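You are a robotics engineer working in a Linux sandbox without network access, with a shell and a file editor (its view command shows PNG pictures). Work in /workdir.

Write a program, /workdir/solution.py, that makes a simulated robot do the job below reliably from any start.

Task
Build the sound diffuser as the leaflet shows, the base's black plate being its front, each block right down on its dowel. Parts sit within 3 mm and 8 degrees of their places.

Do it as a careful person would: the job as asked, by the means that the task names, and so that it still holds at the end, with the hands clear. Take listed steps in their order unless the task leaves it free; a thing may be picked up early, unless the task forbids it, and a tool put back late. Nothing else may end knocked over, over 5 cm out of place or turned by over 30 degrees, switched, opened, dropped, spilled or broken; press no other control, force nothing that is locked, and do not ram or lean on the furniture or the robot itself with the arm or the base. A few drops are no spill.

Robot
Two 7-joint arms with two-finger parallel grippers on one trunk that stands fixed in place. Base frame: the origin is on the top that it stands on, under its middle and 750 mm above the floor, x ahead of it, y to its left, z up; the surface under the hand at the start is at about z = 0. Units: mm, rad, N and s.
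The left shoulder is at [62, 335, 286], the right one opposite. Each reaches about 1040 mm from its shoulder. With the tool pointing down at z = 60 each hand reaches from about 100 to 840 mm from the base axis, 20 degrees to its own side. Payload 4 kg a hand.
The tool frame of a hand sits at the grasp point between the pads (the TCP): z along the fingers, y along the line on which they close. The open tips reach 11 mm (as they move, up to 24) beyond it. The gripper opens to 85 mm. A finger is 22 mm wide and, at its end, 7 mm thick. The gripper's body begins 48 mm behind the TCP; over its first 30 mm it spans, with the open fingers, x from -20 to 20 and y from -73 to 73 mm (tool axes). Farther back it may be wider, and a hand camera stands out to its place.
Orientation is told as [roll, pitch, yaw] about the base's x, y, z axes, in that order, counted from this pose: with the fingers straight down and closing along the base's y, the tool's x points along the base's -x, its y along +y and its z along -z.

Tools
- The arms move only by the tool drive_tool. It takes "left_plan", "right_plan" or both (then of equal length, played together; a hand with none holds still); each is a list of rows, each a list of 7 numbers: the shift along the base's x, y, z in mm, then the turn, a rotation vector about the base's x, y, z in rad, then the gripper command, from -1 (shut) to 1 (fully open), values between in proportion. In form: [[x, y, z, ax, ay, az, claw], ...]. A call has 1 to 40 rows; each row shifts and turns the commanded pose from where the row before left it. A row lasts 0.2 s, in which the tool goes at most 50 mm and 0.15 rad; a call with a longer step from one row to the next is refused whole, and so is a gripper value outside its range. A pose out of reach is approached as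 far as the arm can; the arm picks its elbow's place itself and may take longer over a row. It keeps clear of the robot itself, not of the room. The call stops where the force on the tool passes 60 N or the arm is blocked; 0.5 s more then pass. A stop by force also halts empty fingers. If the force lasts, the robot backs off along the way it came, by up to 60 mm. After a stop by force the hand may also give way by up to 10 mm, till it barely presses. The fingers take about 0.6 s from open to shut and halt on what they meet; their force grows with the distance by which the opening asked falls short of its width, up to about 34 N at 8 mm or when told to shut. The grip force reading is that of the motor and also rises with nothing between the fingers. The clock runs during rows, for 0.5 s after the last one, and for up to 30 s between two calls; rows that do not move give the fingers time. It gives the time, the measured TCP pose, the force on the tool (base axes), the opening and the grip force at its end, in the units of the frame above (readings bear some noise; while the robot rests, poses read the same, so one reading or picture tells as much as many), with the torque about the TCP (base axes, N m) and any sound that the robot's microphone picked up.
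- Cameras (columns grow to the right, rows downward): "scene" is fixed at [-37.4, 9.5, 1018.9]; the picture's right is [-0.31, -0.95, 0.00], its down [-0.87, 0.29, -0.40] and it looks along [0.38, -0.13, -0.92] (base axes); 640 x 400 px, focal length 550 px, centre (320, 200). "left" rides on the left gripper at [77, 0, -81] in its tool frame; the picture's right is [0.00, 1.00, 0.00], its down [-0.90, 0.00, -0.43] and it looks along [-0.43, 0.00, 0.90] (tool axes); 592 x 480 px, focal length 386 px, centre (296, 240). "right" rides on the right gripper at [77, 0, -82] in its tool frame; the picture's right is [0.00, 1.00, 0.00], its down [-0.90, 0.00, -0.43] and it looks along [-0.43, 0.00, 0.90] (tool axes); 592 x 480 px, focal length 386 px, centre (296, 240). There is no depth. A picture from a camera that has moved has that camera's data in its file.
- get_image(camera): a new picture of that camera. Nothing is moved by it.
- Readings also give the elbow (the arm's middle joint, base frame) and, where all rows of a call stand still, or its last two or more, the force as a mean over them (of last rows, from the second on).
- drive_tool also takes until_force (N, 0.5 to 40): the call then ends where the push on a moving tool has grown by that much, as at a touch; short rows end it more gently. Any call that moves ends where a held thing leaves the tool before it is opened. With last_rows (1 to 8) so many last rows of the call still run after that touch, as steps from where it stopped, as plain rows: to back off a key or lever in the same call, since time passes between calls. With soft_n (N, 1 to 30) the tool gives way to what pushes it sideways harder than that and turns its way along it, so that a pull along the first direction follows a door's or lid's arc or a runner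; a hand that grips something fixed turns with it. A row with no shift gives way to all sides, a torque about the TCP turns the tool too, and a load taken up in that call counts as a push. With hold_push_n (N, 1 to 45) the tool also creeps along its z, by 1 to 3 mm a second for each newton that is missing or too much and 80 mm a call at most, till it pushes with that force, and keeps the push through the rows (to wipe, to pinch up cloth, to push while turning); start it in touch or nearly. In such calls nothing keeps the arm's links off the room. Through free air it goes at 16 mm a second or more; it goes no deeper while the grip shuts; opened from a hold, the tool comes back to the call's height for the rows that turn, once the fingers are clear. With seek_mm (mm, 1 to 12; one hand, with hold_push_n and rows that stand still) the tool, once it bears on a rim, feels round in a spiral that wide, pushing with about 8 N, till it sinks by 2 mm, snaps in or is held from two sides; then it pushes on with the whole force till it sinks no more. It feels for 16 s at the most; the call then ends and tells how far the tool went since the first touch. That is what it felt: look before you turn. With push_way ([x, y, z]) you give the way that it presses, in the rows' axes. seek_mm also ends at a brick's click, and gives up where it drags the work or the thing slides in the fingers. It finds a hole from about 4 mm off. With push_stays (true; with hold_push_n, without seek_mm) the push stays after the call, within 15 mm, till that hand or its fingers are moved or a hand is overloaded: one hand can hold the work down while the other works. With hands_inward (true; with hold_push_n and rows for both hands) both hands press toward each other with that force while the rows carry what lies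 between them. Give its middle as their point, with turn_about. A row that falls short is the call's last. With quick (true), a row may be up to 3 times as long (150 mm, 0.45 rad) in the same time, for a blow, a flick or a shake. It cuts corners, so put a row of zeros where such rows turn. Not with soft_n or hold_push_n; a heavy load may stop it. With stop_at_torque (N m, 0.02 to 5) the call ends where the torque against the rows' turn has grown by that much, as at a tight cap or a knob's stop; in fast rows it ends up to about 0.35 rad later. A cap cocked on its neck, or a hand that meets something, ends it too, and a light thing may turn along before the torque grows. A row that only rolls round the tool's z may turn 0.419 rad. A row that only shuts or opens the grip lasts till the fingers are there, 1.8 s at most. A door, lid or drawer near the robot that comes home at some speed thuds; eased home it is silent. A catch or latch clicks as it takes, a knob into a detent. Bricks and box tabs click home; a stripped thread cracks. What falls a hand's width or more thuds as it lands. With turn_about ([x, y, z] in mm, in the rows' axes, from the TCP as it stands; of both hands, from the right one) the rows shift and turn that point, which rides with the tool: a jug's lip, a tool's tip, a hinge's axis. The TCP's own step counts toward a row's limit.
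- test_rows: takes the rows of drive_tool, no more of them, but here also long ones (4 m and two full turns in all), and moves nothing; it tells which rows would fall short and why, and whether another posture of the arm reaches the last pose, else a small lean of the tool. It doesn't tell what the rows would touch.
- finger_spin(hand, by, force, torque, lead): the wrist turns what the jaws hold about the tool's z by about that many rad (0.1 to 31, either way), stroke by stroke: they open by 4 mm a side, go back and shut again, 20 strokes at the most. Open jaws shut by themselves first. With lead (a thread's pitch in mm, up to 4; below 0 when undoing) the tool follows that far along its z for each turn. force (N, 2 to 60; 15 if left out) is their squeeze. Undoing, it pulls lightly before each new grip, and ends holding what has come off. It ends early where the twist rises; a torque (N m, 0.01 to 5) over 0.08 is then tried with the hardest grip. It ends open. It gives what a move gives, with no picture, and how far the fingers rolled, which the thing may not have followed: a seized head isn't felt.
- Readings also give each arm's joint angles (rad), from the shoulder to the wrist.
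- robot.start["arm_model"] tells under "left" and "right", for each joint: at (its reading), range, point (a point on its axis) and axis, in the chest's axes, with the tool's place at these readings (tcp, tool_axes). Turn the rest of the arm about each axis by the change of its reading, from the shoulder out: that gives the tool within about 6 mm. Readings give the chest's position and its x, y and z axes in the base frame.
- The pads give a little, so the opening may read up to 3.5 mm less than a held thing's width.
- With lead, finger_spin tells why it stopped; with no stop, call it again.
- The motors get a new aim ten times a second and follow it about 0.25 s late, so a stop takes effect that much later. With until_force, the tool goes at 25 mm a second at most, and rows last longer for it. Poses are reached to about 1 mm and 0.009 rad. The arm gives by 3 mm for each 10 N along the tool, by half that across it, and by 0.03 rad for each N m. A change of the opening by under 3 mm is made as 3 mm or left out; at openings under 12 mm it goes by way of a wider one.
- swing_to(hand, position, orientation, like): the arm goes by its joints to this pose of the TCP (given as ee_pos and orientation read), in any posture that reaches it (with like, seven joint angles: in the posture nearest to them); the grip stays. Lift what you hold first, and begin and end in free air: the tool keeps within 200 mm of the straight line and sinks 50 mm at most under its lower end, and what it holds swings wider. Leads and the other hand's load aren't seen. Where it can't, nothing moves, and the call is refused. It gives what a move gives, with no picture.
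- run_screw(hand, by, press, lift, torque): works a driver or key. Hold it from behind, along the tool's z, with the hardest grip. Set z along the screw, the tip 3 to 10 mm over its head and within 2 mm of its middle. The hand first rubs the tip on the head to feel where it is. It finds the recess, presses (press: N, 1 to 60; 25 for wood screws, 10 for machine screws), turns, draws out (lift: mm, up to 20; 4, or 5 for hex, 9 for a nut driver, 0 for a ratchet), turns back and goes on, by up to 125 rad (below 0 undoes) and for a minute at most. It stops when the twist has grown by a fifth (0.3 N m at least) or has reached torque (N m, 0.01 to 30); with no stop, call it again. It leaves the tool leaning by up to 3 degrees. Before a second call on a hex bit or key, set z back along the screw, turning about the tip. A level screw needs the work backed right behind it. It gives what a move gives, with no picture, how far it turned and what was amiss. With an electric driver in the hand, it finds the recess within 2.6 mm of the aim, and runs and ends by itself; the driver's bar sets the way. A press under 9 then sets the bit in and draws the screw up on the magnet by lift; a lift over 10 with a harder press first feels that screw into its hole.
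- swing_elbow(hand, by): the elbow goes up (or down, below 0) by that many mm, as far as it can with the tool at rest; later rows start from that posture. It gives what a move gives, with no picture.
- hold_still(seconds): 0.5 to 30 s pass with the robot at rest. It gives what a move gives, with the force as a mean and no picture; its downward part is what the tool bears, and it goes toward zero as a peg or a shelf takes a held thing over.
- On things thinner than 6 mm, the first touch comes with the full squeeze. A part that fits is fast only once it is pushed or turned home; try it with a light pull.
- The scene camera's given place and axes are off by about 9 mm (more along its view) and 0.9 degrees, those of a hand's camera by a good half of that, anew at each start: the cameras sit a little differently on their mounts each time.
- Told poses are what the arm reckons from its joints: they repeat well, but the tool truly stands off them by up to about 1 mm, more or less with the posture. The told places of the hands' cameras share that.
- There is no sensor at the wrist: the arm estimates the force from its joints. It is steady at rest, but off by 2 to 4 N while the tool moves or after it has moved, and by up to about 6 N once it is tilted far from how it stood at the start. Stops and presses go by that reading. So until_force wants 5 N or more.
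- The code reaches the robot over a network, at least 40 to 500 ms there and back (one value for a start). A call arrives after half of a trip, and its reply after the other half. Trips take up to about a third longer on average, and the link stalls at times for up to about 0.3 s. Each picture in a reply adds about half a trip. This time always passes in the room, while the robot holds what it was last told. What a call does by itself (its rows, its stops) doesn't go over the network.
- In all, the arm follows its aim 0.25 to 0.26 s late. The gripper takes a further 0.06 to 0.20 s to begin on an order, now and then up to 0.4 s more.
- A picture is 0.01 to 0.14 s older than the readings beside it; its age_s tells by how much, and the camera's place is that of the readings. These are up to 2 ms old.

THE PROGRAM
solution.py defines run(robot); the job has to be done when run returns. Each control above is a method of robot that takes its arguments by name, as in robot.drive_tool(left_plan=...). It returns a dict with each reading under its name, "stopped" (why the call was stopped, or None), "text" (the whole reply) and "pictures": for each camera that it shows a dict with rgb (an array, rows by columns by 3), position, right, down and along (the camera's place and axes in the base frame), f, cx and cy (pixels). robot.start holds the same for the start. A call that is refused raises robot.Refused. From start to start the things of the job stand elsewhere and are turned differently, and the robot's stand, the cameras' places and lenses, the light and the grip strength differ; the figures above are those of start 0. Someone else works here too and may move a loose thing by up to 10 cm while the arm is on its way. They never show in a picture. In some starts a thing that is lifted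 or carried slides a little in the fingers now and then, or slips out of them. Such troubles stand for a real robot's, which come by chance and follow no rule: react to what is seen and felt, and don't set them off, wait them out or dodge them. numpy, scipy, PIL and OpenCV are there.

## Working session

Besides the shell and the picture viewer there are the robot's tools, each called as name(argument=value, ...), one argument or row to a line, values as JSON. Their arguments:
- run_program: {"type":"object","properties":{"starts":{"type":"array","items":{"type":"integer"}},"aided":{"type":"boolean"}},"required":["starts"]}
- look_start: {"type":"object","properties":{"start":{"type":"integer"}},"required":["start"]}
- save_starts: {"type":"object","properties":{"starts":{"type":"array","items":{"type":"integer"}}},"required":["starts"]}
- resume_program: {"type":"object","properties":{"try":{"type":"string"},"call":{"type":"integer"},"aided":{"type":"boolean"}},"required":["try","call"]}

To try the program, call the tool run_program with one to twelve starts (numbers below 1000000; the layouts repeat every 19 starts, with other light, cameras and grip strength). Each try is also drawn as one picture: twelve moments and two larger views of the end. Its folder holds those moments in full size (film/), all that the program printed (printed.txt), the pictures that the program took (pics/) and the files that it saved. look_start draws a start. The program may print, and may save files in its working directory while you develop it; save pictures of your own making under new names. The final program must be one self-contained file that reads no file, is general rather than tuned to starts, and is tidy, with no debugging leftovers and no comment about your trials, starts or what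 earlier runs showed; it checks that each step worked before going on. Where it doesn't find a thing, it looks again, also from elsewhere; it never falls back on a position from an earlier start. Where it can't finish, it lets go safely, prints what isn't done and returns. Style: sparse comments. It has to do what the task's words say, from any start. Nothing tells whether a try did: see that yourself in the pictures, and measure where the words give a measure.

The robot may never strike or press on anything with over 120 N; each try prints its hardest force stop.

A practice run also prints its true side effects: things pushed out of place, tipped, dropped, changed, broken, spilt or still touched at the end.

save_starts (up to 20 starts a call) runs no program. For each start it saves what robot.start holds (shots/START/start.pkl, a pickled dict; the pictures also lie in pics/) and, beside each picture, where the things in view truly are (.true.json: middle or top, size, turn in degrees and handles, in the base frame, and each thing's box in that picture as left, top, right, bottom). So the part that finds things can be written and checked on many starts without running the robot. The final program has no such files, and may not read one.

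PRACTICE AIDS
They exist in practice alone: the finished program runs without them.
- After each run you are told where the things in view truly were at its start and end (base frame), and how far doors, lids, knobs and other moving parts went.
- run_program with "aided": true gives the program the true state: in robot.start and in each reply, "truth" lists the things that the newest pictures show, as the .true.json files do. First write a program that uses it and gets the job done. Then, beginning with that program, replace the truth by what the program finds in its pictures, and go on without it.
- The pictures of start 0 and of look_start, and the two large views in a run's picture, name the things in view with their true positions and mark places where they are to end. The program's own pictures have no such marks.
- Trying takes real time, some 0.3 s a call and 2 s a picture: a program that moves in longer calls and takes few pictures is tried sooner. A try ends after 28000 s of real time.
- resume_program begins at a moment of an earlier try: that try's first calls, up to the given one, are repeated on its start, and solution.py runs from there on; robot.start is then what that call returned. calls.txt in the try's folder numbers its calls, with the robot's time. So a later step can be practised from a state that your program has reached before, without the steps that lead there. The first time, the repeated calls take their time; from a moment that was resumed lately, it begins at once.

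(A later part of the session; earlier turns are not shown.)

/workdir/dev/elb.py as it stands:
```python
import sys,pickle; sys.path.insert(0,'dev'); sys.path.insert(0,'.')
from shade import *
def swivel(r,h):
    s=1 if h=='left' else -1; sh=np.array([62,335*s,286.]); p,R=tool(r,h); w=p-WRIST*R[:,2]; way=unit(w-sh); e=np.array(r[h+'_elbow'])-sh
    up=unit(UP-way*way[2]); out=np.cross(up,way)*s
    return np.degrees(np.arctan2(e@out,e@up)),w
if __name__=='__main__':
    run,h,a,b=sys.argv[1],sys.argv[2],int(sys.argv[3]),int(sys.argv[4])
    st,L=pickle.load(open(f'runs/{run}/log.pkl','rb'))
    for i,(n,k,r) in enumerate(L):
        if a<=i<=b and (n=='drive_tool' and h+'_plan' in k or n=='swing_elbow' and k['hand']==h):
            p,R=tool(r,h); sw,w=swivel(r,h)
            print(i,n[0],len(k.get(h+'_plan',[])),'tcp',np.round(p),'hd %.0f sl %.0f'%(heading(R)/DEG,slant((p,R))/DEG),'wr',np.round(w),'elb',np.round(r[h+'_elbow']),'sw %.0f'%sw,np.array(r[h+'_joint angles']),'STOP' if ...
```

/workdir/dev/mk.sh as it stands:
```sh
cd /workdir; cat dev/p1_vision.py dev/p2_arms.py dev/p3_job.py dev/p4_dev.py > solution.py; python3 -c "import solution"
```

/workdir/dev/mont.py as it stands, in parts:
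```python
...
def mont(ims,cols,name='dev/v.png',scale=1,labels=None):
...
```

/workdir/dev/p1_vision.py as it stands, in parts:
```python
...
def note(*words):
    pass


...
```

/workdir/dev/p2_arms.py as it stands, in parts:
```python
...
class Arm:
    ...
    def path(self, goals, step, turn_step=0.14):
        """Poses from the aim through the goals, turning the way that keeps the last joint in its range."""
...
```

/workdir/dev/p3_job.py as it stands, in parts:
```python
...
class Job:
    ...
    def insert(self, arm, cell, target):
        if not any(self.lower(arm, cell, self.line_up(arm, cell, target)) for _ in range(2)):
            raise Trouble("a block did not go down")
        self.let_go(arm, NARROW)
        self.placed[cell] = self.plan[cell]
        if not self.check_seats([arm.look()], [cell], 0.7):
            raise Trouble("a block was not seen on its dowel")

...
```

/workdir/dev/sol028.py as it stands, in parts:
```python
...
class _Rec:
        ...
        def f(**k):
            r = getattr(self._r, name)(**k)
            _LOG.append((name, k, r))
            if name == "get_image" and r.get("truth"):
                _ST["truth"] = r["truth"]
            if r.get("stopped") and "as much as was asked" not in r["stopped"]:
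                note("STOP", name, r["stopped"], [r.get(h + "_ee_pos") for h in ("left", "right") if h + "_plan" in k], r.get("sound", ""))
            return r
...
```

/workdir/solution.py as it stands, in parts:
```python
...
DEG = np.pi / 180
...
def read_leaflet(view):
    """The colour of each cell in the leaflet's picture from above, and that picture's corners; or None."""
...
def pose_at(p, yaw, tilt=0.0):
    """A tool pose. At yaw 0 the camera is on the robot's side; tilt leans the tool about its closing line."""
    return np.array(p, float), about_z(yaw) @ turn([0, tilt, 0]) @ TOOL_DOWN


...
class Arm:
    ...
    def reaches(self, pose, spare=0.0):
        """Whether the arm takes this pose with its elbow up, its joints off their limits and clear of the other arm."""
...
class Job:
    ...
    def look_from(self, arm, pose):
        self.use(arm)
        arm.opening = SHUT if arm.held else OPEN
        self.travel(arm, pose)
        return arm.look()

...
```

run_program(
  starts=[1007,2008,3009,4010,5011,6012,7013,8014,9015,10016],
)

```text
start 1007: the program ran to its end; ended at 693 s after 548 calls; force stops 0; side effects: none; picture: runs/033_start1007/film.png
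truly, at the start (base frame, mm): diffuser base middle [290.0, -121.0, 21.0], turned -83.0 degrees; yellow block middle [239.0, 245.0, 32.0], turned -88.0 degrees; blue block middle [381.0, 245.0, 56.0], turned -90.0 degrees; white block middle [233.0, -282.0, 20.0], turned -96.0 degrees; red block middle [310.0, 245.0, 44.0], turned -87.0 degrees; white block middle [239.0, 173.0, 20.0], turned -89.0 degrees; red block middle [304.0, -287.0, 44.0], turned -95.0 degrees; blue block middle [375.0, -292.0, 56.0], turned -97.0 degrees; yellow block middle [228.0, -354.0, 32.0], turned -92.0 degrees; blue block middle [381.0, 173.0, 56.0], turned -90.0 degrees; yellow block middle [299.0, -359.0, 32.0], turned -96.0 degrees; red block middle [310.0, 173.0, 44.0], turned -87.0 degrees; white block middle [370.0, -364.0, 20.0], turned -93.0 degrees; leaflet middle [577.0, -83.0, 133.0], turned -94.0 degrees; white lead middle [335.0, -481.0, 4.0]; purple lead middle [334.0, -541.0, 4.0]
truly, at the end (base frame, mm): diffuser base middle [290.0, -121.0, 21.0], turned -83.0 degrees; yellow block middle [298.0, -180.0, 56.0], turned -83.0 degrees; blue block middle [249.0, -105.0, 80.0], turned -83.0 degrees; white block middle [284.0, -61.0, 44.0], turned -84.0 degrees; red block middle [258.0, -185.0, 68.0], turned -84.0 degrees; white block middle [338.0, -175.0, 44.0], turned -83.0 degrees; red block middle [333.0, -135.0, 68.0], turned 7.0 degrees; blue block middle [323.0, -56.0, 80.0], turned -82.0 degrees; yellow block middle [328.0, -96.0, 56.0], turned -83.0 degrees; blue block middle [293.0, -140.0, 80.0], turned -83.0 degrees; yellow block middle [244.0, -65.0, 56.0], turned -84.0 degrees; red block middle [289.0, -101.0, 68.0], turned -83.0 degrees; white block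 middle [254.0, -145.0, 44.0], turned 8.0 degrees; white lead middle [335.0, -481.0, 4.0]; yellow lead middle [334.0, 449.0, 4.0]; purple lead middle [334.0, -541.0, 4.0]

start 2008: the program ran to its end; ended at 542 s after 460 calls; force stops 0; side effects: none; picture: runs/033_start2008/film.png
truly, at the start (base frame, mm): diffuser base middle [303.0, -106.0, 21.0], turned -101.0 degrees; yellow block middle [239.0, 245.0, 32.0], turned -88.0 degrees; blue block middle [381.0, 245.0, 56.0], turned -90.0 degrees; white block middle [230.0, -282.0, 20.0], turned -92.0 degrees; red block middle [310.0, 245.0, 44.0], turned -87.0 degrees; white block middle [239.0, 173.0, 20.0], turned -89.0 degrees; red block middle [301.0, -282.0, 44.0], turned -91.0 degrees; blue block middle [372.0, -282.0, 56.0], turned -93.0 degrees; yellow block middle [229.0, -354.0, 32.0], turned -88.0 degrees; blue block middle [381.0, 173.0, 56.0], turned -90.0 degrees; yellow block middle [300.0, -354.0, 32.0], turned -92.0 degrees; red block middle [310.0, 173.0, 44.0], turned -87.0 degrees; white block middle [371.0, -354.0, 20.0], turned -89.0 degrees; white lead middle [335.0, -481.0, 4.0]; purple lead middle [334.0, -541.0, 4.0]; orange lead middle [334.0, -601.0, 4.0]
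truly, at the end (base frame, mm): diffuser base middle [303.0, -106.0, 21.0], turned -101.0 degrees; yellow block middle [347.0, -95.0, 56.0], turned -101.0 degrees; blue block middle [269.0, -79.0, 80.0], turned -101.0 degrees; white block middle [261.0, -119.0, 44.0], turned -101.0 degrees; red block middle [253.0, -158.0, 68.0], turned -102.0 degrees; white block middle [316.0, -48.0, 44.0], turned -101.0 degrees; red block middle [339.0, -134.0, 68.0], turned -11.0 degrees; blue block middle [300.0, -126.0, 80.0], turned -10.0 degrees; yellow block middle [293.0, -165.0, 56.0], turned -101.0 degrees; blue block middle [355.0, -55.0, 80.0], turned -101.0 degrees; yellow block middle [276.0, -40.0, 56.0], turned -11.0 degrees; red block middle [308.0, -87.0, 68.0], turned -102.0 degrees; white block middle [332.0, -173.0, 44.0], turned -12.0 degrees; white lead middle [335.0, -481.0, 4.0]; yellow lead middle [334.0, 449.0, 4.0]; purple lead middle [334.0, -541.0, 4.0]

start 3009: the program ran to its end; ended at 449 s after 366 calls; force stops 0; side effects: none; picture: runs/033_start3009/film.png
truly, at the start (base frame, mm): diffuser base middle [256.0, -110.0, 21.0], turned -97.0 degrees; yellow block middle [239.0, 245.0, 32.0], turned -88.0 degrees; white block middle [211.0, -278.0, 20.0], turned -99.0 degrees; red block middle [310.0, 245.0, 44.0], turned -87.0 degrees; white block middle [239.0, 173.0, 20.0], turned -89.0 degrees; red block middle [281.0, -287.0, 44.0], turned -98.0 degrees; blue block middle [352.0, -297.0, 56.0], turned -100.0 degrees; yellow block middle [202.0, -350.0, 32.0], turned -95.0 degrees; blue block middle [381.0, 173.0, 56.0], turned -90.0 degrees; yellow block middle [272.0, -359.0, 32.0], turned -99.0 degrees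; red block middle [310.0, 173.0, 44.0], turned -87.0 degrees; white block middle [342.0, -368.0, 20.0], turned -96.0 degrees; leaflet middle [585.0, -115.0, 133.0], turned -85.0 degrees; white lead middle [335.0, -481.0, 4.0]; purple lead middle [334.0, -541.0, 4.0]; orange lead middle [334.0, -601.0, 4.0]
truly, at the end (base frame, mm): diffuser base middle [256.0, -110.0, 21.0], turned -97.0 degrees; yellow block middle [239.0, 245.0, 32.0], turned -88.0 degrees; blue block middle [381.0, 245.0, 56.0], turned -90.0 degrees; white block middle [211.0, -278.0, 20.0], turned -99.0 degrees; red block middle [310.0, 245.0, 44.0], turned -87.0 degrees; white block middle [239.0, 173.0, 20.0], turned -89.0 degrees; red block middle [281.0, -287.0, 44.0], turned -98.0 degrees; blue block middle [352.0, -297.0, 56.0], turned -100.0 degrees; yellow block middle [202.0, -350.0, 32.0], turned -95.0 degrees; blue block middle [381.0, 173.0, 56.0], turned -90.0 degrees; yellow block middle [272.0, -359.0, 32.0], turned -99.0 degrees; red block middle [310.0, 173.0, 44.0], turned -87.0 degrees; white block middle [342.0, -368.0, 20.0], turned -96.0 degrees; white lead middle [335.0, -481.0, 4.0]; purple lead middle [334.0, -541.0, 4.0]; white plug middle [242.0, -501.0, 7.0], turned -90.0 degrees
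Not finished: the leaflet could not be read. Not done (row from the back, column from the left): [(1, 1), (1, 2), (1, 3), (1, 4), (2, 1), (2, 2), (2, 3), (2, 4), (3, 1), (3, 2), (3, 3), (3, 4)]

start 4010: the program ran to its end; ended at 499 s after 426 calls; force stops 0; side effects: none; picture: runs/033_start4010/film.png
truly, at the start (base frame, mm): diffuser base middle [287.0, -110.0, 21.0], turned -99.0 degrees; yellow block middle [239.0, 245.0, 32.0], turned -88.0 degrees; blue block middle [381.0, 245.0, 56.0], turned -90.0 degrees; white block middle [241.0, -281.0, 20.0], turned -92.0 degrees; red block middle [310.0, 245.0, 44.0], turned -87.0 degrees; white block middle [239.0, 173.0, 20.0], turned -89.0 degrees; red block middle [312.0, -282.0, 44.0], turned -91.0 degrees; blue block middle [383.0, -282.0, 56.0], turned -93.0 degrees; yellow block middle [241.0, -353.0, 32.0], turned -88.0 degrees; blue block middle [381.0, 173.0, 56.0], turned -90.0 degrees; yellow block middle [312.0, -354.0, 32.0], turned -92.0 degrees; red block middle [310.0, 173.0, 44.0], turned -87.0 degrees; white block middle [383.0, -354.0, 20.0], turned -89.0 degrees; white lead middle [335.0, -481.0, 4.0]; purple lead middle [334.0, -541.0, 4.0]; leaflet middle [595.0, -55.0, 133.0], turned -89.0 degrees
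truly, at the end (base frame, mm): diffuser base middle [287.0, -110.0, 21.0], turned -99.0 degrees; yellow block middle [278.0, -170.0, 56.0], turned -100.0 degrees; blue block middle [252.0, -84.0, 80.0], turned -99.0 degrees; white block middle [245.0, -124.0, 44.0], turned -99.0 degrees; red block middle [239.0, -163.0, 68.0], turned -99.0 degrees; white block middle [297.0, -51.0, 44.0], turned -98.0 degrees; red block middle [324.0, -137.0, 68.0], turned -9.0 degrees; blue block middle [285.0, -130.0, 80.0], turned -9.0 degrees; yellow block middle [330.0, -97.0, 56.0], turned -99.0 degrees; blue block middle [337.0, -57.0, 80.0], turned -99.0 degrees; yellow block middle [258.0, -44.0, 56.0], turned -99.0 degrees; red block middle [291.0, -91.0, 68.0], turned -99.0 degrees; white block middle [317.0, -176.0, 44.0], turned -9.0 degrees; white lead middle [335.0, -481.0, 4.0]; yellow lead middle [334.0, 449.0, 4.0]; purple lead middle [334.0, -541.0, 4.0]

start 5011: the program ran to its end; ended at 761 s after 492 calls; force stops 0; side effects: none; picture: runs/033_start5011/film.png
truly, at the start (base frame, mm): diffuser base middle [199.0, -59.0, 21.0], turned -109.0 degrees; yellow block middle [189.0, 295.0, 32.0], turned -88.0 degrees; blue block middle [331.0, 295.0, 56.0], turned -90.0 degrees; white block middle [165.0, -236.0, 20.0], turned -91.0 degrees; red block middle [260.0, 295.0, 44.0], turned -87.0 degrees; white block middle [189.0, 223.0, 20.0], turned -89.0 degrees; red block middle [236.0, -234.0, 44.0], turned -90.0 degrees; blue block middle [307.0, -233.0, 56.0], turned -92.0 degrees; yellow block middle [166.0, -308.0, 32.0], turned -87.0 degrees; blue block middle [331.0, 223.0, 56.0], turned -90.0 degrees; yellow block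 middle [237.0, -306.0, 32.0], turned -91.0 degrees; red block middle [260.0, 223.0, 44.0], turned -87.0 degrees; white block middle [308.0, -305.0, 20.0], turned -88.0 degrees; leaflet middle [509.0, -49.0, 133.0], turned -91.0 degrees; purple lead middle [284.0, -491.0, 4.0]; white lead middle [285.0, -431.0, 4.0]
truly, at the end (base frame, mm): diffuser base middle [199.0, -59.0, 21.0], turned -109.0 degrees; yellow block middle [181.0, 10.0, 56.0], turned -109.0 degrees; blue block middle [169.0, -28.0, 80.0], turned -109.0 degrees; white block middle [156.0, -65.0, 44.0], turned -109.0 degrees; red block middle [207.0, -41.0, 68.0], turned -109.0 degrees; white block middle [218.0, -129.0, 44.0], turned -19.0 degrees; red block middle [143.0, -103.0, 68.0], turned 72.0 degrees; blue block middle [257.0, -16.0, 80.0], turned -19.0 degrees; yellow block middle [180.0, -116.0, 56.0], turned -108.0 degrees; blue block middle [193.0, -79.0, 80.0], turned 161.0 degrees; yellow block middle [244.0, -53.0, 56.0], turned -108.0 degrees; red block middle [231.0, -91.0, 68.0], turned -19.0 degrees; white block middle [219.0, -3.0, 44.0], turned -108.0 degrees; yellow lead middle [284.0, 499.0, 4.0]; purple lead middle [284.0, -491.0, 4.0]; blue lead middle [284.0, 439.0, 4.0]

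start 6012: the program ran to its end; ended at 746 s after 522 calls; force stops 0; side effects: none; picture: runs/033_start6012/film.png
truly, at the start (base frame, mm): diffuser base middle [266.0, -114.0, 21.0], turned -102.0 degrees; yellow block middle [209.0, 242.0, 32.0], turned -88.0 degrees; blue block middle [351.0, 241.0, 56.0], turned -90.0 degrees; white block middle [239.0, -285.0, 20.0], turned -92.0 degrees; red block middle [280.0, 242.0, 44.0], turned -87.0 degrees; white block middle [208.0, 170.0, 20.0], turned -89.0 degrees; red block middle [310.0, -285.0, 44.0], turned -91.0 degrees; blue block middle [381.0, -285.0, 56.0], turned -93.0 degrees; yellow block middle [239.0, -357.0, 32.0], turned -88.0 degrees; blue block middle [350.0, 169.0, 56.0], turned -90.0 degrees; yellow block middle [310.0, -357.0, 32.0], turned -92.0 degrees; red block middle [279.0, 170.0, 44.0], turned -87.0 degrees; white block middle [381.0, -357.0, 20.0], turned -89.0 degrees; leaflet middle [593.0, -64.0, 133.0], turned -85.0 degrees; purple lead middle [334.0, -541.0, 4.0]; white lead middle [335.0, -481.0, 4.0]
truly, at the end (base frame, mm): diffuser base middle [266.0, -114.0, 21.0], turned -102.0 degrees; yellow block middle [255.0, -173.0, 56.0], turned -102.0 degrees; blue block middle [263.0, -134.0, 80.0], turned 168.0 degrees; white block middle [224.0, -126.0, 44.0], turned -101.0 degrees; red block middle [216.0, -165.0, 68.0], turned 168.0 degrees; white block middle [280.0, -55.0, 44.0], turned -102.0 degrees; red block middle [302.0, -142.0, 68.0], turned -12.0 degrees; blue block middle [232.0, -87.0, 80.0], turned -102.0 degrees; yellow block middle [311.0, -103.0, 56.0], turned -102.0 degrees; blue block middle [319.0, -64.0, 80.0], turned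 -102.0 degrees; yellow block middle [240.0, -47.0, 56.0], turned -102.0 degrees; red block middle [272.0, -95.0, 68.0], turned -12.0 degrees; white block middle [294.0, -181.0, 44.0], turned -12.0 degrees; white lead middle [335.0, -481.0, 4.0]; yellow lead middle [334.0, 449.0, 4.0]; purple lead middle [334.0, -541.0, 4.0]

start 7013: the program ran to its end; ended at 547 s after 452 calls; force stops 0; side effects: none; picture: runs/033_start7013/film.png
truly, at the start (base frame, mm): diffuser base middle [280.0, -115.0, 21.0], turned -90.0 degrees; yellow block middle [239.0, 245.0, 32.0], turned -88.0 degrees; blue block middle [381.0, 245.0, 56.0], turned -90.0 degrees; white block middle [234.0, -295.0, 20.0], turned -87.0 degrees; red block middle [310.0, 245.0, 44.0], turned -87.0 degrees; white block middle [239.0, 173.0, 20.0], turned -89.0 degrees; red block middle [305.0, -289.0, 44.0], turned -86.0 degrees; blue block middle [376.0, -282.0, 56.0], turned -88.0 degrees; yellow block middle [241.0, -367.0, 32.0], turned -83.0 degrees; blue block middle [381.0, 173.0, 56.0], turned -90.0 degrees; yellow block middle [312.0, -360.0, 32.0], turned -87.0 degrees; red block middle [310.0, 173.0, 44.0], turned -87.0 degrees; white block middle [382.0, -354.0, 20.0], turned -84.0 degrees; leaflet middle [569.0, -88.0, 133.0], turned -95.0 degrees; purple lead middle [334.0, -541.0, 4.0]; orange lead middle [334.0, -601.0, 4.0]
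truly, at the end (base frame, mm): diffuser base middle [280.0, -115.0, 21.0], turned -90.0 degrees; yellow block middle [321.0, -95.0, 56.0], turned -90.0 degrees; blue block middle [281.0, -135.0, 80.0], turned 179.0 degrees; white block middle [281.0, -55.0, 44.0], turned -90.0 degrees; red block middle [241.0, -175.0, 68.0], turned -90.0 degrees; white block middle [241.0, -135.0, 44.0], turned -90.0 degrees; red block middle [321.0, -135.0, 68.0], turned -180.0 degrees; blue block middle [241.0, -95.0, 80.0], turned -90.0 degrees; yellow block middle [241.0, -55.0, 56.0], turned 0.0 degrees; blue block middle [320.0, -55.0, 80.0], turned 180.0 degrees; yellow block middle [281.0, -175.0, 56.0], turned 0.0 degrees; red block middle [281.0, -95.0, 68.0], turned -90.0 degrees; white block middle [321.0, -175.0, 44.0], turned 0.0 degrees; white lead middle [335.0, -481.0, 4.0]; yellow lead middle [334.0, 449.0, 4.0]; purple lead middle [334.0, -541.0, 4.0]

start 8014: the program ran to its end; ended at 513 s after 440 calls; force stops 0; side effects: none; picture: runs/033_start8014/film.png
truly, at the start (base frame, mm): diffuser base middle [275.0, -118.0, 21.0], turned -96.0 degrees; yellow block middle [239.0, 245.0, 32.0], turned -88.0 degrees; blue block middle [381.0, 245.0, 56.0], turned -90.0 degrees; white block middle [225.0, -286.0, 20.0], turned -92.0 degrees; red block middle [310.0, 245.0, 44.0], turned -87.0 degrees; white block middle [239.0, 173.0, 20.0], turned -89.0 degrees; red block middle [296.0, -285.0, 44.0], turned -91.0 degrees; blue block middle [367.0, -285.0, 56.0], turned -93.0 degrees; yellow block middle [225.0, -358.0, 32.0], turned -88.0 degrees; blue block middle [381.0, 173.0, 56.0], turned -90.0 degrees; yellow block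 middle [296.0, -357.0, 32.0], turned -92.0 degrees; red block middle [310.0, 173.0, 44.0], turned -87.0 degrees; white block middle [367.0, -357.0, 20.0], turned -89.0 degrees; leaflet middle [575.0, -86.0, 133.0], turned -92.0 degrees; white plug middle [242.0, -461.0, 7.0], turned -90.0 degrees; grey block tray middle [296.0, -321.0, 6.0], turned -90.0 degrees
truly, at the end (base frame, mm): diffuser base middle [275.0, -118.0, 21.0], turned -96.0 degrees; yellow block middle [318.0, -103.0, 56.0], turned -96.0 degrees; blue block middle [273.0, -139.0, 80.0], turned 174.0 degrees; white block middle [282.0, -59.0, 44.0], turned -96.0 degrees; red block middle [230.0, -174.0, 68.0], turned -96.0 degrees; white block middle [234.0, -134.0, 44.0], turned -96.0 degrees; red block middle [313.0, -143.0, 68.0], turned 174.0 degrees; blue block middle [238.0, -95.0, 80.0], turned -96.0 degrees; yellow block middle [242.0, -55.0, 56.0], turned -5.0 degrees; blue block middle [321.0, -63.0, 80.0], turned -96.0 degrees; yellow block middle [270.0, -178.0, 56.0], turned -6.0 degrees; red block middle [278.0, -98.0, 68.0], turned -96.0 degrees; white block middle [310.0, -182.0, 44.0], turned -6.0 degrees; white lead middle [335.0, -481.0, 4.0]; yellow lead middle [334.0, 449.0, 4.0]; purple lead middle [334.0, -541.0, 4.0]

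start 9015: the program ran to its end; ended at 606 s after 443 calls; force stops 0; side effects: none; picture: runs/033_start9015/film.png
truly, at the start (base frame, mm): diffuser base middle [269.0, -112.0, 21.0], turned -92.0 degrees; yellow block middle [232.0, 244.0, 32.0], turned -90.0 degrees; blue block middle [374.0, 240.0, 56.0], turned -92.0 degrees; white block middle [223.0, -286.0, 20.0], turned -92.0 degrees; red block middle [303.0, 242.0, 44.0], turned -89.0 degrees; white block middle [230.0, 172.0, 20.0], turned -91.0 degrees; red block middle [294.0, -286.0, 44.0], turned -91.0 degrees; blue block middle [365.0, -285.0, 56.0], turned -93.0 degrees; yellow block middle [224.0, -358.0, 32.0], turned -88.0 degrees; blue block middle [372.0, 168.0, 56.0], turned -92.0 degrees; yellow block middle [295.0, -358.0, 32.0], turned -92.0 degrees; red block middle [301.0, 170.0, 44.0], turned -89.0 degrees; white block middle [366.0, -357.0, 20.0], turned -89.0 degrees; leaflet middle [591.0, -80.0, 133.0], turned -88.0 degrees; purple lead middle [334.0, -541.0, 4.0]; orange lead middle [334.0, -601.0, 4.0]
truly, at the end (base frame, mm): diffuser base middle [269.0, -112.0, 21.0], turned -92.0 degrees; yellow block middle [268.0, -172.0, 56.0], turned -92.0 degrees; blue block middle [230.0, -90.0, 80.0], turned -92.0 degrees; white block middle [229.0, -131.0, 44.0], turned 178.0 degrees; red block middle [228.0, -171.0, 68.0], turned -92.0 degrees; white block middle [272.0, -52.0, 44.0], turned -91.0 degrees; red block middle [309.0, -133.0, 68.0], turned -1.0 degrees; blue block middle [269.0, -132.0, 80.0], turned -91.0 degrees; yellow block middle [311.0, -93.0, 56.0], turned -92.0 degrees; blue block middle [311.0, -53.0, 80.0], turned -92.0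 degrees; yellow block middle [232.0, -50.0, 56.0], turned -2.0 degrees; red block middle [271.0, -92.0, 68.0], turned -92.0 degrees; white block middle [307.0, -173.0, 44.0], turned -2.0 degrees; white lead middle [335.0, -481.0, 4.0]; yellow lead middle [334.0, 449.0, 4.0]; purple lead middle [334.0, -541.0, 4.0]

start 10016: the program ran to its end; ended at 608 s after 430 calls; force stops 0; side effects: none; picture: runs/033_start10016/film.png
truly, at the start (base frame, mm): diffuser base middle [199.0, -65.0, 21.0], turned -85.0 degrees; yellow block middle [189.0, 295.0, 32.0], turned -88.0 degrees; blue block middle [331.0, 295.0, 56.0], turned -90.0 degrees; white block middle [189.0, -247.0, 20.0], turned -84.0 degrees; red block middle [260.0, 295.0, 44.0], turned -87.0 degrees; white block middle [189.0, 223.0, 20.0], turned -89.0 degrees; red block middle [259.0, -237.0, 44.0], turned -83.0 degrees; blue block middle [329.0, -227.0, 56.0], turned -85.0 degrees; yellow block middle [199.0, -319.0, 32.0], turned -80.0 degrees; blue block middle [331.0, 223.0, 56.0], turned -90.0 degrees; yellow block middle [269.0, -309.0, 32.0], turned -84.0 degrees; red block middle [260.0, 223.0, 44.0], turned -87.0 degrees; white block middle [339.0, -298.0, 20.0], turned -81.0 degrees; leaflet middle [537.0, -34.0, 133.0], turned -87.0 degrees; orange lead middle [284.0, -551.0, 4.0]; purple plug middle [192.0, -511.0, 7.0], turned -90.0 degrees
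truly, at the end (base frame, mm): diffuser base middle [199.0, -65.0, 21.0], turned -85.0 degrees; yellow block middle [155.0, -9.0, 56.0], turned -86.0 degrees; blue block middle [159.0, -48.0, 80.0], turned -176.0 degrees; white block middle [194.0, -6.0, 44.0], turned -175.0 degrees; red block middle [198.0, -45.0, 68.0], turned -85.0 degrees; white block middle [245.0, -121.0, 44.0], turned -85.0 degrees; red block middle [166.0, -128.0, 68.0], turned -85.0 degrees; blue block middle [202.0, -85.0, 80.0], turned 5.0 degrees; yellow block middle [206.0, -125.0, 56.0], turned -84.0 degrees; blue block middle [235.0, -1.0, 80.0], turned -85.0 degrees; yellow block middle [238.0, -41.0, 56.0], turned -85.0 degrees; red block middle [241.0, -81.0, 68.0], turned 5.0 degrees; white block middle [162.0, -89.0, 44.0], turned -85.0 degrees; yellow lead middle [284.0, 499.0, 4.0]; purple lead middle [284.0, -491.0, 4.0]; blue lead middle [284.0, 439.0, 4.0]
```

```bash
cd /workdir; ls runs/033_start3009 runs/033_start3009/pics | head -40; ls runs/033_start3009/pics | wc -l; grep -n get_image runs/033_start3009/calls.txt | head -20 | tr '\n' ';'; cat dev/mont.py
```

```text
runs/033_start3009:
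calls.txt
film
film.png
pics
printed.txt
solution.py

runs/033_start3009/pics:
000_left.json
000_left.png
000_right.json
000_right.png
000_scene.json
000_scene.png
012_left.json
012_left.png
017_left.json
017_left.png
020_left.json
020_left.png
027_left.json
027_left.png
030_left.json
030_left.png
035_left.json
035_left.png
038_left.json
038_left.png
044_left.json
044_left.png
047_left.json
047_left.png
049_left.json
049_left.png
051_left.json
051_left.png
054_left.json
054_left.png
056_left.json
258
10:10 15.0 s get_image;14:14 21.5 s get_image;17:17 24.3 s get_image;22:22 30.4 s get_image;25:25 32.7 s get_image;29:29 38.7 s get_image;32:32 41.1 s get_image;37:37 48.9 s get_image;39:39 51.3 s get_image;41:41 53.2 s get_image;43:43 54.9 s get_image;45:45 56.6 s get_image;47:47 59.5 s get_image;49:49 62.3 s get_image;51:51 64.2 s get_image;53:53 66.0 s get_image;55:55 67.7 s get_image;57:57 70.6 s get_image;61:61 76.4 s get_image;63:63 78.5 s get_image;import sys,pickle,numpy as np
from PIL import Image, ImageDraw
def mont(ims,cols,name='dev/v.png',scale=1,labels=None):
    ims=[Image.fromarray(i) if isinstance(i,np.ndarray) else i for i in ims]
    w,h=int(ims[0].width*scale),int(ims[0].height*scale)
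    im=Image.new('RGB',(w*cols,h*((len(ims)+cols-1)//cols)))
    for i,p in enumerate(ims):
        p=p.resize((w,h),Image.BICUBIC)
        if labels: ImageDraw.Draw(p).text((3,3),str(labels[i]),fill=(255,0,255))
        im.paste(p,((i%cols)*w,(i//cols)*h))
    im.save(name)
```

```bash
cd /workdir; python - <<'E'
import sys,glob; sys.path.insert(0,'dev')
from mont import mont
from PIL import Image
F=sorted(glob.glob('runs/033_start3009/pics/*_left.png'))[8:14]
mont([Image.open(f).convert('RGB') for f in F],3,scale=0.8,labels=[f[-12:] for f in F])
E
```

```text
(no output)
```

View /workdir/dev/v.png

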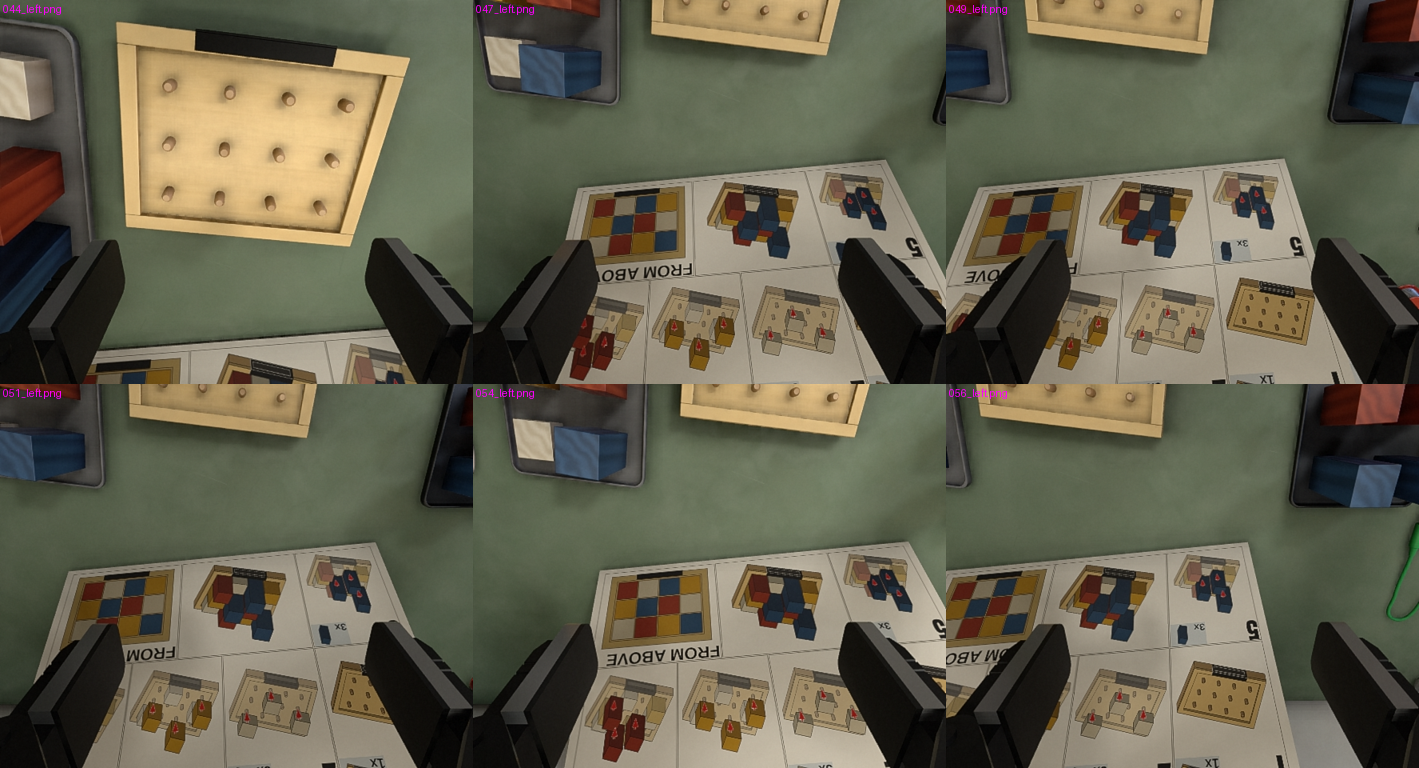

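```bash
cd /workdir; sh dev/mk.sh; cat >> solution.py <<'E'


def _run(robot):
    job = Job(robot)
    arm = job.left
    job.look_from(arm, pose_at([290, -110, 300], np.pi / 2, 20 * DEG))
    plans = set()
    for z, tilt in ((320, -12), (280, -12)):
        row = []
        for y in (-230, -190, -130, -70, -10):
            pose = pose_at([400, y, z], 0.0, tilt * DEG)
            if not arm.reaches(pose):
                row.append("x")
                continue
            try:
                got = read_leaflet(job.look_from(arm, pose))
            except Trouble as t:
                row.append("T")
                continue
            row.append("%d,%d" % tuple(got[1].mean(0)) if got else "-")
            if got:
                plans.add("".join(c[0] for c in got[0].values()))
        note(z, tilt, *row, plans)
E
```

```text
(no output)
```

run_program(
  starts=[216,223,212,224,220,219],
  aided=true,
)

```text
start 216: the program ran to its end; ended at 33 s after 33 calls; force stops 0; side effects: none; picture: runs/034_start216/film.png
truly, at the start (base frame, mm): diffuser base middle [256.0, -110.0, 21.0], turned -97.0 degrees; yellow block middle [239.0, 245.0, 32.0], turned -88.0 degrees; blue block middle [381.0, 245.0, 56.0], turned -90.0 degrees; white block middle [211.0, -278.0, 20.0], turned -99.0 degrees; red block middle [310.0, 245.0, 44.0], turned -87.0 degrees; white block middle [239.0, 173.0, 20.0], turned -89.0 degrees; red block middle [281.0, -287.0, 44.0], turned -98.0 degrees; blue block middle [352.0, -297.0, 56.0], turned -100.0 degrees; yellow block middle [202.0, -350.0, 32.0], turned -95.0 degrees; blue block middle [381.0, 173.0, 56.0], turned -90.0 degrees; yellow block middle [272.0, -359.0, 32.0], turned -99.0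 degrees; red block middle [310.0, 173.0, 44.0], turned -87.0 degrees; white block middle [342.0, -368.0, 20.0], turned -96.0 degrees; leaflet middle [585.0, -115.0, 133.0], turned -85.0 degrees; white lead middle [335.0, -481.0, 4.0]; purple lead middle [334.0, -541.0, 4.0]
truly, at the end (base frame, mm): diffuser base middle [256.0, -110.0, 21.0], turned -97.0 degrees; yellow block middle [239.0, 245.0, 32.0], turned -88.0 degrees; blue block middle [381.0, 245.0, 56.0], turned -90.0 degrees; white block middle [211.0, -278.0, 20.0], turned -99.0 degrees; red block middle [310.0, 245.0, 44.0], turned -87.0 degrees; white block middle [239.0, 173.0, 20.0], turned -89.0 degrees; red block middle [281.0, -287.0, 44.0], turned -98.0 degrees; blue block middle [352.0, -297.0, 56.0], turned -100.0 degrees; yellow block middle [202.0, -350.0, 32.0], turned -95.0 degrees; blue block middle [381.0, 173.0, 56.0], turned -90.0 degrees; yellow block middle [272.0, -359.0, 32.0], turned -99.0 degrees; red block middle [310.0, 173.0, 44.0], turned -87.0 degrees; white block middle [342.0, -368.0, 20.0], turned -96.0 degrees; leaflet middle [585.0, -115.0, 133.0], turned -85.0 degrees; white lead middle [335.0, -481.0, 4.0]; purple lead middle [334.0, -541.0, 4.0]

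start 223: the program ran to its end; ended at 35 s after 33 calls; force stops 0; side effects: none; picture: runs/034_start223/film.png
truly, at the start (base frame, mm): diffuser base middle [199.0, -59.0, 21.0], turned -109.0 degrees; yellow block middle [189.0, 295.0, 32.0], turned -88.0 degrees; blue block middle [331.0, 295.0, 56.0], turned -90.0 degrees; white block middle [165.0, -236.0, 20.0], turned -91.0 degrees; red block middle [260.0, 295.0, 44.0], turned -87.0 degrees; white block middle [189.0, 223.0, 20.0], turned -89.0 degrees; red block middle [236.0, -234.0, 44.0], turned -90.0 degrees; blue block middle [307.0, -233.0, 56.0], turned -92.0 degrees; yellow block middle [166.0, -308.0, 32.0], turned -87.0 degrees; blue block middle [331.0, 223.0, 56.0], turned -90.0 degrees; yellow block middle [237.0, -306.0, 32.0], turned -91.0 degrees; red block middle [260.0, 223.0, 44.0], turned -87.0 degrees; white block middle [308.0, -305.0, 20.0], turned -88.0 degrees; leaflet middle [509.0, -49.0, 133.0], turned -91.0 degrees; purple lead middle [284.0, -491.0, 4.0]; white lead middle [285.0, -431.0, 4.0]
truly, at the end (base frame, mm): diffuser base middle [199.0, -59.0, 21.0], turned -109.0 degrees; yellow block middle [189.0, 295.0, 32.0], turned -88.0 degrees; blue block middle [331.0, 295.0, 56.0], turned -90.0 degrees; white block middle [165.0, -236.0, 20.0], turned -91.0 degrees; red block middle [260.0, 295.0, 44.0], turned -87.0 degrees; white block middle [189.0, 223.0, 20.0], turned -89.0 degrees; red block middle [236.0, -234.0, 44.0], turned -90.0 degrees; blue block middle [307.0, -233.0, 56.0], turned -92.0 degrees; yellow block middle [166.0, -308.0, 32.0], turned -87.0 degrees; blue block middle [331.0, 223.0, 56.0], turned -90.0 degrees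; yellow block middle [237.0, -306.0, 32.0], turned -91.0 degrees; red block middle [260.0, 223.0, 44.0], turned -87.0 degrees; white block middle [308.0, -305.0, 20.0], turned -88.0 degrees; leaflet middle [509.0, -49.0, 133.0], turned -91.0 degrees; purple lead middle [284.0, -491.0, 4.0]; white lead middle [285.0, -431.0, 4.0]

start 212: the program ran to its end; ended at 33 s after 33 calls; force stops 0; side effects: none; picture: runs/034_start212/film.png
truly, at the start (base frame, mm): diffuser base middle [199.0, -65.0, 21.0], turned -85.0 degrees; yellow block middle [189.0, 295.0, 32.0], turned -88.0 degrees; blue block middle [331.0, 295.0, 56.0], turned -90.0 degrees; white block middle [189.0, -247.0, 20.0], turned -84.0 degrees; red block middle [260.0, 295.0, 44.0], turned -87.0 degrees; white block middle [189.0, 223.0, 20.0], turned -89.0 degrees; red block middle [259.0, -237.0, 44.0], turned -83.0 degrees; blue block middle [329.0, -227.0, 56.0], turned -85.0 degrees; yellow block middle [199.0, -319.0, 32.0], turned -80.0 degrees; blue block middle [331.0, 223.0, 56.0], turned -90.0 degrees; yellow block middle [269.0, -309.0, 32.0], turned -84.0 degrees; red block middle [260.0, 223.0, 44.0], turned -87.0 degrees; white block middle [339.0, -298.0, 20.0], turned -81.0 degrees; leaflet middle [537.0, -34.0, 133.0], turned -87.0 degrees; white lead middle [285.0, -431.0, 4.0]; purple lead middle [284.0, -491.0, 4.0]
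truly, at the end (base frame, mm): diffuser base middle [199.0, -65.0, 21.0], turned -85.0 degrees; yellow block middle [189.0, 295.0, 32.0], turned -88.0 degrees; blue block middle [331.0, 295.0, 56.0], turned -90.0 degrees; white block middle [189.0, -247.0, 20.0], turned -84.0 degrees; red block middle [260.0, 295.0, 44.0], turned -87.0 degrees; white block middle [189.0, 223.0, 20.0], turned -89.0 degrees; red block middle [259.0, -237.0, 44.0], turned -83.0 degrees; blue block middle [329.0, -227.0, 56.0], turned -85.0 degrees; yellow block middle [199.0, -319.0, 32.0], turned -80.0 degrees; blue block middle [331.0, 223.0, 56.0], turned -90.0 degrees; yellow block middle [269.0, -309.0, 32.0], turned -84.0 degrees; red block middle [260.0, 223.0, 44.0], turned -87.0 degrees; white block middle [339.0, -298.0, 20.0], turned -81.0 degrees; leaflet middle [537.0, -34.0, 133.0], turned -87.0 degrees; purple lead middle [284.0, -491.0, 4.0]; white lead middle [285.0, -431.0, 4.0]

start 224: the program ran to its end; ended at 33 s after 33 calls; force stops 0; side effects: none; picture: runs/034_start224/film.png
truly, at the start (base frame, mm): diffuser base middle [275.0, -118.0, 21.0], turned -96.0 degrees; yellow block middle [239.0, 245.0, 32.0], turned -88.0 degrees; blue block middle [381.0, 245.0, 56.0], turned -90.0 degrees; white block middle [225.0, -286.0, 20.0], turned -92.0 degrees; red block middle [310.0, 245.0, 44.0], turned -87.0 degrees; white block middle [239.0, 173.0, 20.0], turned -89.0 degrees; red block middle [296.0, -285.0, 44.0], turned -91.0 degrees; blue block middle [367.0, -285.0, 56.0], turned -93.0 degrees; yellow block middle [225.0, -358.0, 32.0], turned -88.0 degrees; blue block middle [381.0, 173.0, 56.0], turned -90.0 degrees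; yellow block middle [296.0, -357.0, 32.0], turned -92.0 degrees; red block middle [310.0, 173.0, 44.0], turned -87.0 degrees; white block middle [367.0, -357.0, 20.0], turned -89.0 degrees; white lead middle [335.0, -481.0, 4.0]; purple lead middle [334.0, -541.0, 4.0]; orange lead middle [334.0, -601.0, 4.0]
truly, at the end (base frame, mm): diffuser base middle [275.0, -118.0, 21.0], turned -96.0 degrees; yellow block middle [239.0, 245.0, 32.0], turned -88.0 degrees; blue block middle [381.0, 245.0, 56.0], turned -90.0 degrees; white block middle [225.0, -286.0, 20.0], turned -92.0 degrees; red block middle [310.0, 245.0, 44.0], turned -87.0 degrees; red block middle [296.0, -285.0, 44.0], turned -91.0 degrees; blue block middle [367.0, -285.0, 56.0], turned -93.0 degrees; yellow block middle [225.0, -358.0, 32.0], turned -88.0 degrees; blue block middle [381.0, 173.0, 56.0], turned -90.0 degrees; yellow block middle [296.0, -357.0, 32.0], turned -92.0 degrees; red block middle [310.0, 173.0, 44.0], turned -87.0 degrees; white block middle [367.0, -357.0, 20.0], turned -89.0 degrees; leaflet middle [575.0, -86.0, 133.0], turned -92.0 degrees; white lead middle [335.0, -481.0, 4.0]; purple lead middle [334.0, -541.0, 4.0]; white plug middle [242.0, -501.0, 7.0], turned -90.0 degrees

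start 220: the program ran to its end; ended at 39 s after 31 calls; force stops 0; side effects: none; picture: runs/034_start220/film.png
truly, at the start (base frame, mm): diffuser base middle [252.0, -108.0, 21.0], turned -103.0 degrees; yellow block middle [239.0, 245.0, 32.0], turned -88.0 degrees; blue block middle [381.0, 245.0, 56.0], turned -90.0 degrees; white block middle [241.0, -285.0, 20.0], turned -90.0 degrees; red block middle [310.0, 245.0, 44.0], turned -87.0 degrees; white block middle [239.0, 173.0, 20.0], turned -89.0 degrees; red block middle [312.0, -283.0, 44.0], turned -89.0 degrees; blue block middle [383.0, -281.0, 56.0], turned -91.0 degrees; yellow block middle [243.0, -357.0, 32.0], turned -86.0 degrees; blue block middle [381.0, 173.0, 56.0], turned -90.0 degrees; yellow block middle [314.0, -355.0, 32.0], turned -90.0 degrees; red block middle [310.0, 173.0, 44.0], turned -87.0 degrees; white block middle [385.0, -352.0, 20.0], turned -87.0 degrees; leaflet middle [582.0, -44.0, 133.0], turned -95.0 degrees; white lead middle [335.0, -481.0, 4.0]; purple lead middle [334.0, -541.0, 4.0]
truly, at the end (base frame, mm): diffuser base middle [252.0, -108.0, 21.0], turned -103.0 degrees; yellow block middle [239.0, 245.0, 32.0], turned -88.0 degrees; blue block middle [381.0, 245.0, 56.0], turned -90.0 degrees; white block middle [241.0, -285.0, 20.0], turned -90.0 degrees; red block middle [310.0, 245.0, 44.0], turned -87.0 degrees; white block middle [239.0, 173.0, 20.0], turned -89.0 degrees; red block middle [312.0, -283.0, 44.0], turned -89.0 degrees; blue block middle [383.0, -281.0, 56.0], turned -91.0 degrees; yellow block middle [243.0, -357.0, 32.0], turned -86.0 degrees; blue block middle [381.0, 173.0, 56.0], turned -90.0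 degrees; yellow block middle [314.0, -355.0, 32.0], turned -90.0 degrees; red block middle [310.0, 173.0, 44.0], turned -87.0 degrees; white block middle [385.0, -352.0, 20.0], turned -87.0 degrees; leaflet middle [582.0, -44.0, 133.0], turned -95.0 degrees; white lead middle [335.0, -481.0, 4.0]; purple lead middle [334.0, -541.0, 4.0]

start 219: the program ran to its end; ended at 33 s after 33 calls; force stops 0; side effects: none; picture: runs/034_start219/film.png
truly, at the start (base frame, mm): diffuser base middle [258.0, -108.0, 21.0], turned -112.0 degrees; yellow block middle [173.0, 242.0, 32.0], turned -88.0 degrees; blue block middle [315.0, 242.0, 56.0], turned -90.0 degrees; white block middle [189.0, -285.0, 20.0], turned -92.0 degrees; red block middle [244.0, 242.0, 44.0], turned -87.0 degrees; white block middle [174.0, 170.0, 20.0], turned -89.0 degrees; red block middle [260.0, -285.0, 44.0], turned -91.0 degrees; blue block middle [331.0, -285.0, 56.0], turned -93.0 degrees; yellow block middle [189.0, -357.0, 32.0], turned -88.0 degrees; blue block middle [316.0, 170.0, 56.0], turned -90.0 degrees; yellow block middle [260.0, -357.0, 32.0], turned -92.0 degrees; red block middle [245.0, 170.0, 44.0], turned -87.0 degrees; white block middle [331.0, -357.0, 20.0], turned -89.0 degrees; leaflet middle [525.0, -64.0, 133.0], turned -80.0 degrees; purple lead middle [284.0, -541.0, 4.0]; white lead middle [285.0, -481.0, 4.0]
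truly, at the end (base frame, mm): diffuser base middle [258.0, -108.0, 21.0], turned -112.0 degrees; yellow block middle [173.0, 242.0, 32.0], turned -88.0 degrees; blue block middle [315.0, 242.0, 56.0], turned -90.0 degrees; white block middle [189.0, -285.0, 20.0], turned -92.0 degrees; red block middle [244.0, 242.0, 44.0], turned -87.0 degrees; white block middle [174.0, 170.0, 20.0], turned -89.0 degrees; red block middle [260.0, -285.0, 44.0], turned -91.0 degrees; blue block middle [331.0, -285.0, 56.0], turned -93.0 degrees; yellow block middle [189.0, -357.0, 32.0], turned -88.0 degrees; blue block middle [316.0, 170.0, 56.0], turned -90.0 degrees; yellow block middle [260.0, -357.0, 32.0], turned -92.0 degrees; red block middle [245.0, 170.0, 44.0], turned -87.0 degrees; white block middle [331.0, -357.0, 20.0], turned -89.0 degrees; leaflet middle [525.0, -64.0, 133.0], turned -80.0 degrees; white lead middle [285.0, -481.0, 4.0]; purple lead middle [284.0, -541.0, 4.0]
```

```bash
cd /workdir; for d in runs/034*; do echo $d; grep -v -e tucked $d/notes.txt | cut -c1-160; done; python dev/elb.py 034_start216 left 10 33 | cut -c1-150
```

```text
runs/034_start212
[23] 320 -12 369,178 325,177 260,177 195,177 130,176 {'byrwwrbyybwr'}
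[33] 280 -12 376,201 329,200 257,200 186,200 114,199 {'byrwwrbyybwr'}
runs/034_start216
[23] 320 -12 277,222 241,222 181,222 125,222 68,223 {'byrwwrbyybwr'}
[33] 280 -12 277,245 236,247 174,246 112,247 - {'byrwwrbyybwr'}
runs/034_start219
[23] 320 -12 332,189 290,188 226,188 164,189 100,189 {'byrwwrbyybwr'}
[33] 280 -12 335,213 289,212 219,212 150,212 83,212 {'byrwwrbyybwr'}
runs/034_start220
[21] 320 -12 362,205 320,205 257,205 193,206 131,205 {'byrwwrbyybwr'}
[31] 280 -12 369,230 322,230 254,230 184,230 114,230 {'byrwwrbyybwr'}
runs/034_start223
[23] 320 -12 362,148 317,146 250,146 183,146 115,147 {'byrwwrbyybwr'}
[33] 280 -12 368,166 320,168 246,167 171,167 97,167 {'byrwwrbyybwr'}
runs/034_start224
[23] 320 -12 310,204 270,202 209,202 147,201 85,201 {'byrwwrbyybwr'}
[33] 280 -12 312,226 267,227 199,226 133,225 - {'byrwwrbyybwr'}
11 d 6 tcp [ 331. -154.  307.] hd 56 sl 8 wr [ 354. -118.  614.] elb [173. 137. 642.] sw -4 [ 1.06  0.56  0.15  1.11 -0.21  1.43  1.25] 
12 d 9 tcp [ 394. -222.  318.] hd 6 sl 10 wr [ 340. -227.  624.] elb [202.  49. 565.] sw -1 [1.12 0.84 0.07 0.54 0.11 1.69 1.98] 
13 d 1 tcp [ 400. -229.  319.] hd 0 sl 12 wr [ 337. -229.  622.] elb [201.  48. 565.] sw -1 [1.12 0.84 0.06 0.54 0.13 1.66 2.07] 
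15 d 1 tcp [ 399. -189.  319.] hd -0 sl 12 wr [ 335. -188.  622.] elb [185.  88. 607.] sw -2 [1.11 0.7  0.09 0.82 0.12 1.51 2.09] 
17 d 2 tcp [ 400. -129.  319.] hd -0 sl 12 wr [ 335. -128.  622.] elb [171. 140. 644.] sw -2 [1.06 0.55 0.07 1.09 0.14 1.38 2.12] 
19 d 2 tcp [400. -69. 319.] hd -0 sl 12 wr [336. -68. 622.] elb [158. 187. 669.] sw -1 [1.   0.42 0.07 1.3  0.15 1.29 2.17] 
21 d 2 tcp [400. -10. 318.] hd -0 sl 12 wr [335.  -8. 622.] elb [138. 228. 686.] sw -2 [0.96 0.31 0.1  1.47 0.13 1.22 2.25] 
23 d 5 tcp [ 401. -229.  280.] hd -0 sl 12 wr [ 337. -228.  583.] elb [195.  52. 572.] sw -2 [1.13 0.82 0.08 0.71 0.12 1.51 2.06] 
25 d 1 tcp [ 400. -190.  278.] hd -0 sl 12 wr [ 336. -189.  581.] elb [187.  87. 605.] sw -1 [1.11 0.71 0.07 0.94 0.14 1.39 2.07] 
27 d 2 tcp [ 400. -130.  279.] hd -0 sl 12 wr [ 336. -128.  582.] elb [176. 136. 641.] sw -1 [1.06 0.56 0.06 1.19 0.15 1.27 2.1 ] 
29 d 2 tcp [400. -70. 279.] hd -0 sl 12 wr [335. -69. 582.] elb [160. 179. 666.] sw -2 [1.01 0.44 0.08 1.4  0.14 1.18 2.15] 
31 d 2 tcp [400. -10. 279.] hd -0 sl 12 wr [336.  -8. 582.] elb [147. 221. 683.] sw -1 [0.94 0.34 0.07 1.57 0.15 1.11 2.22] 
```

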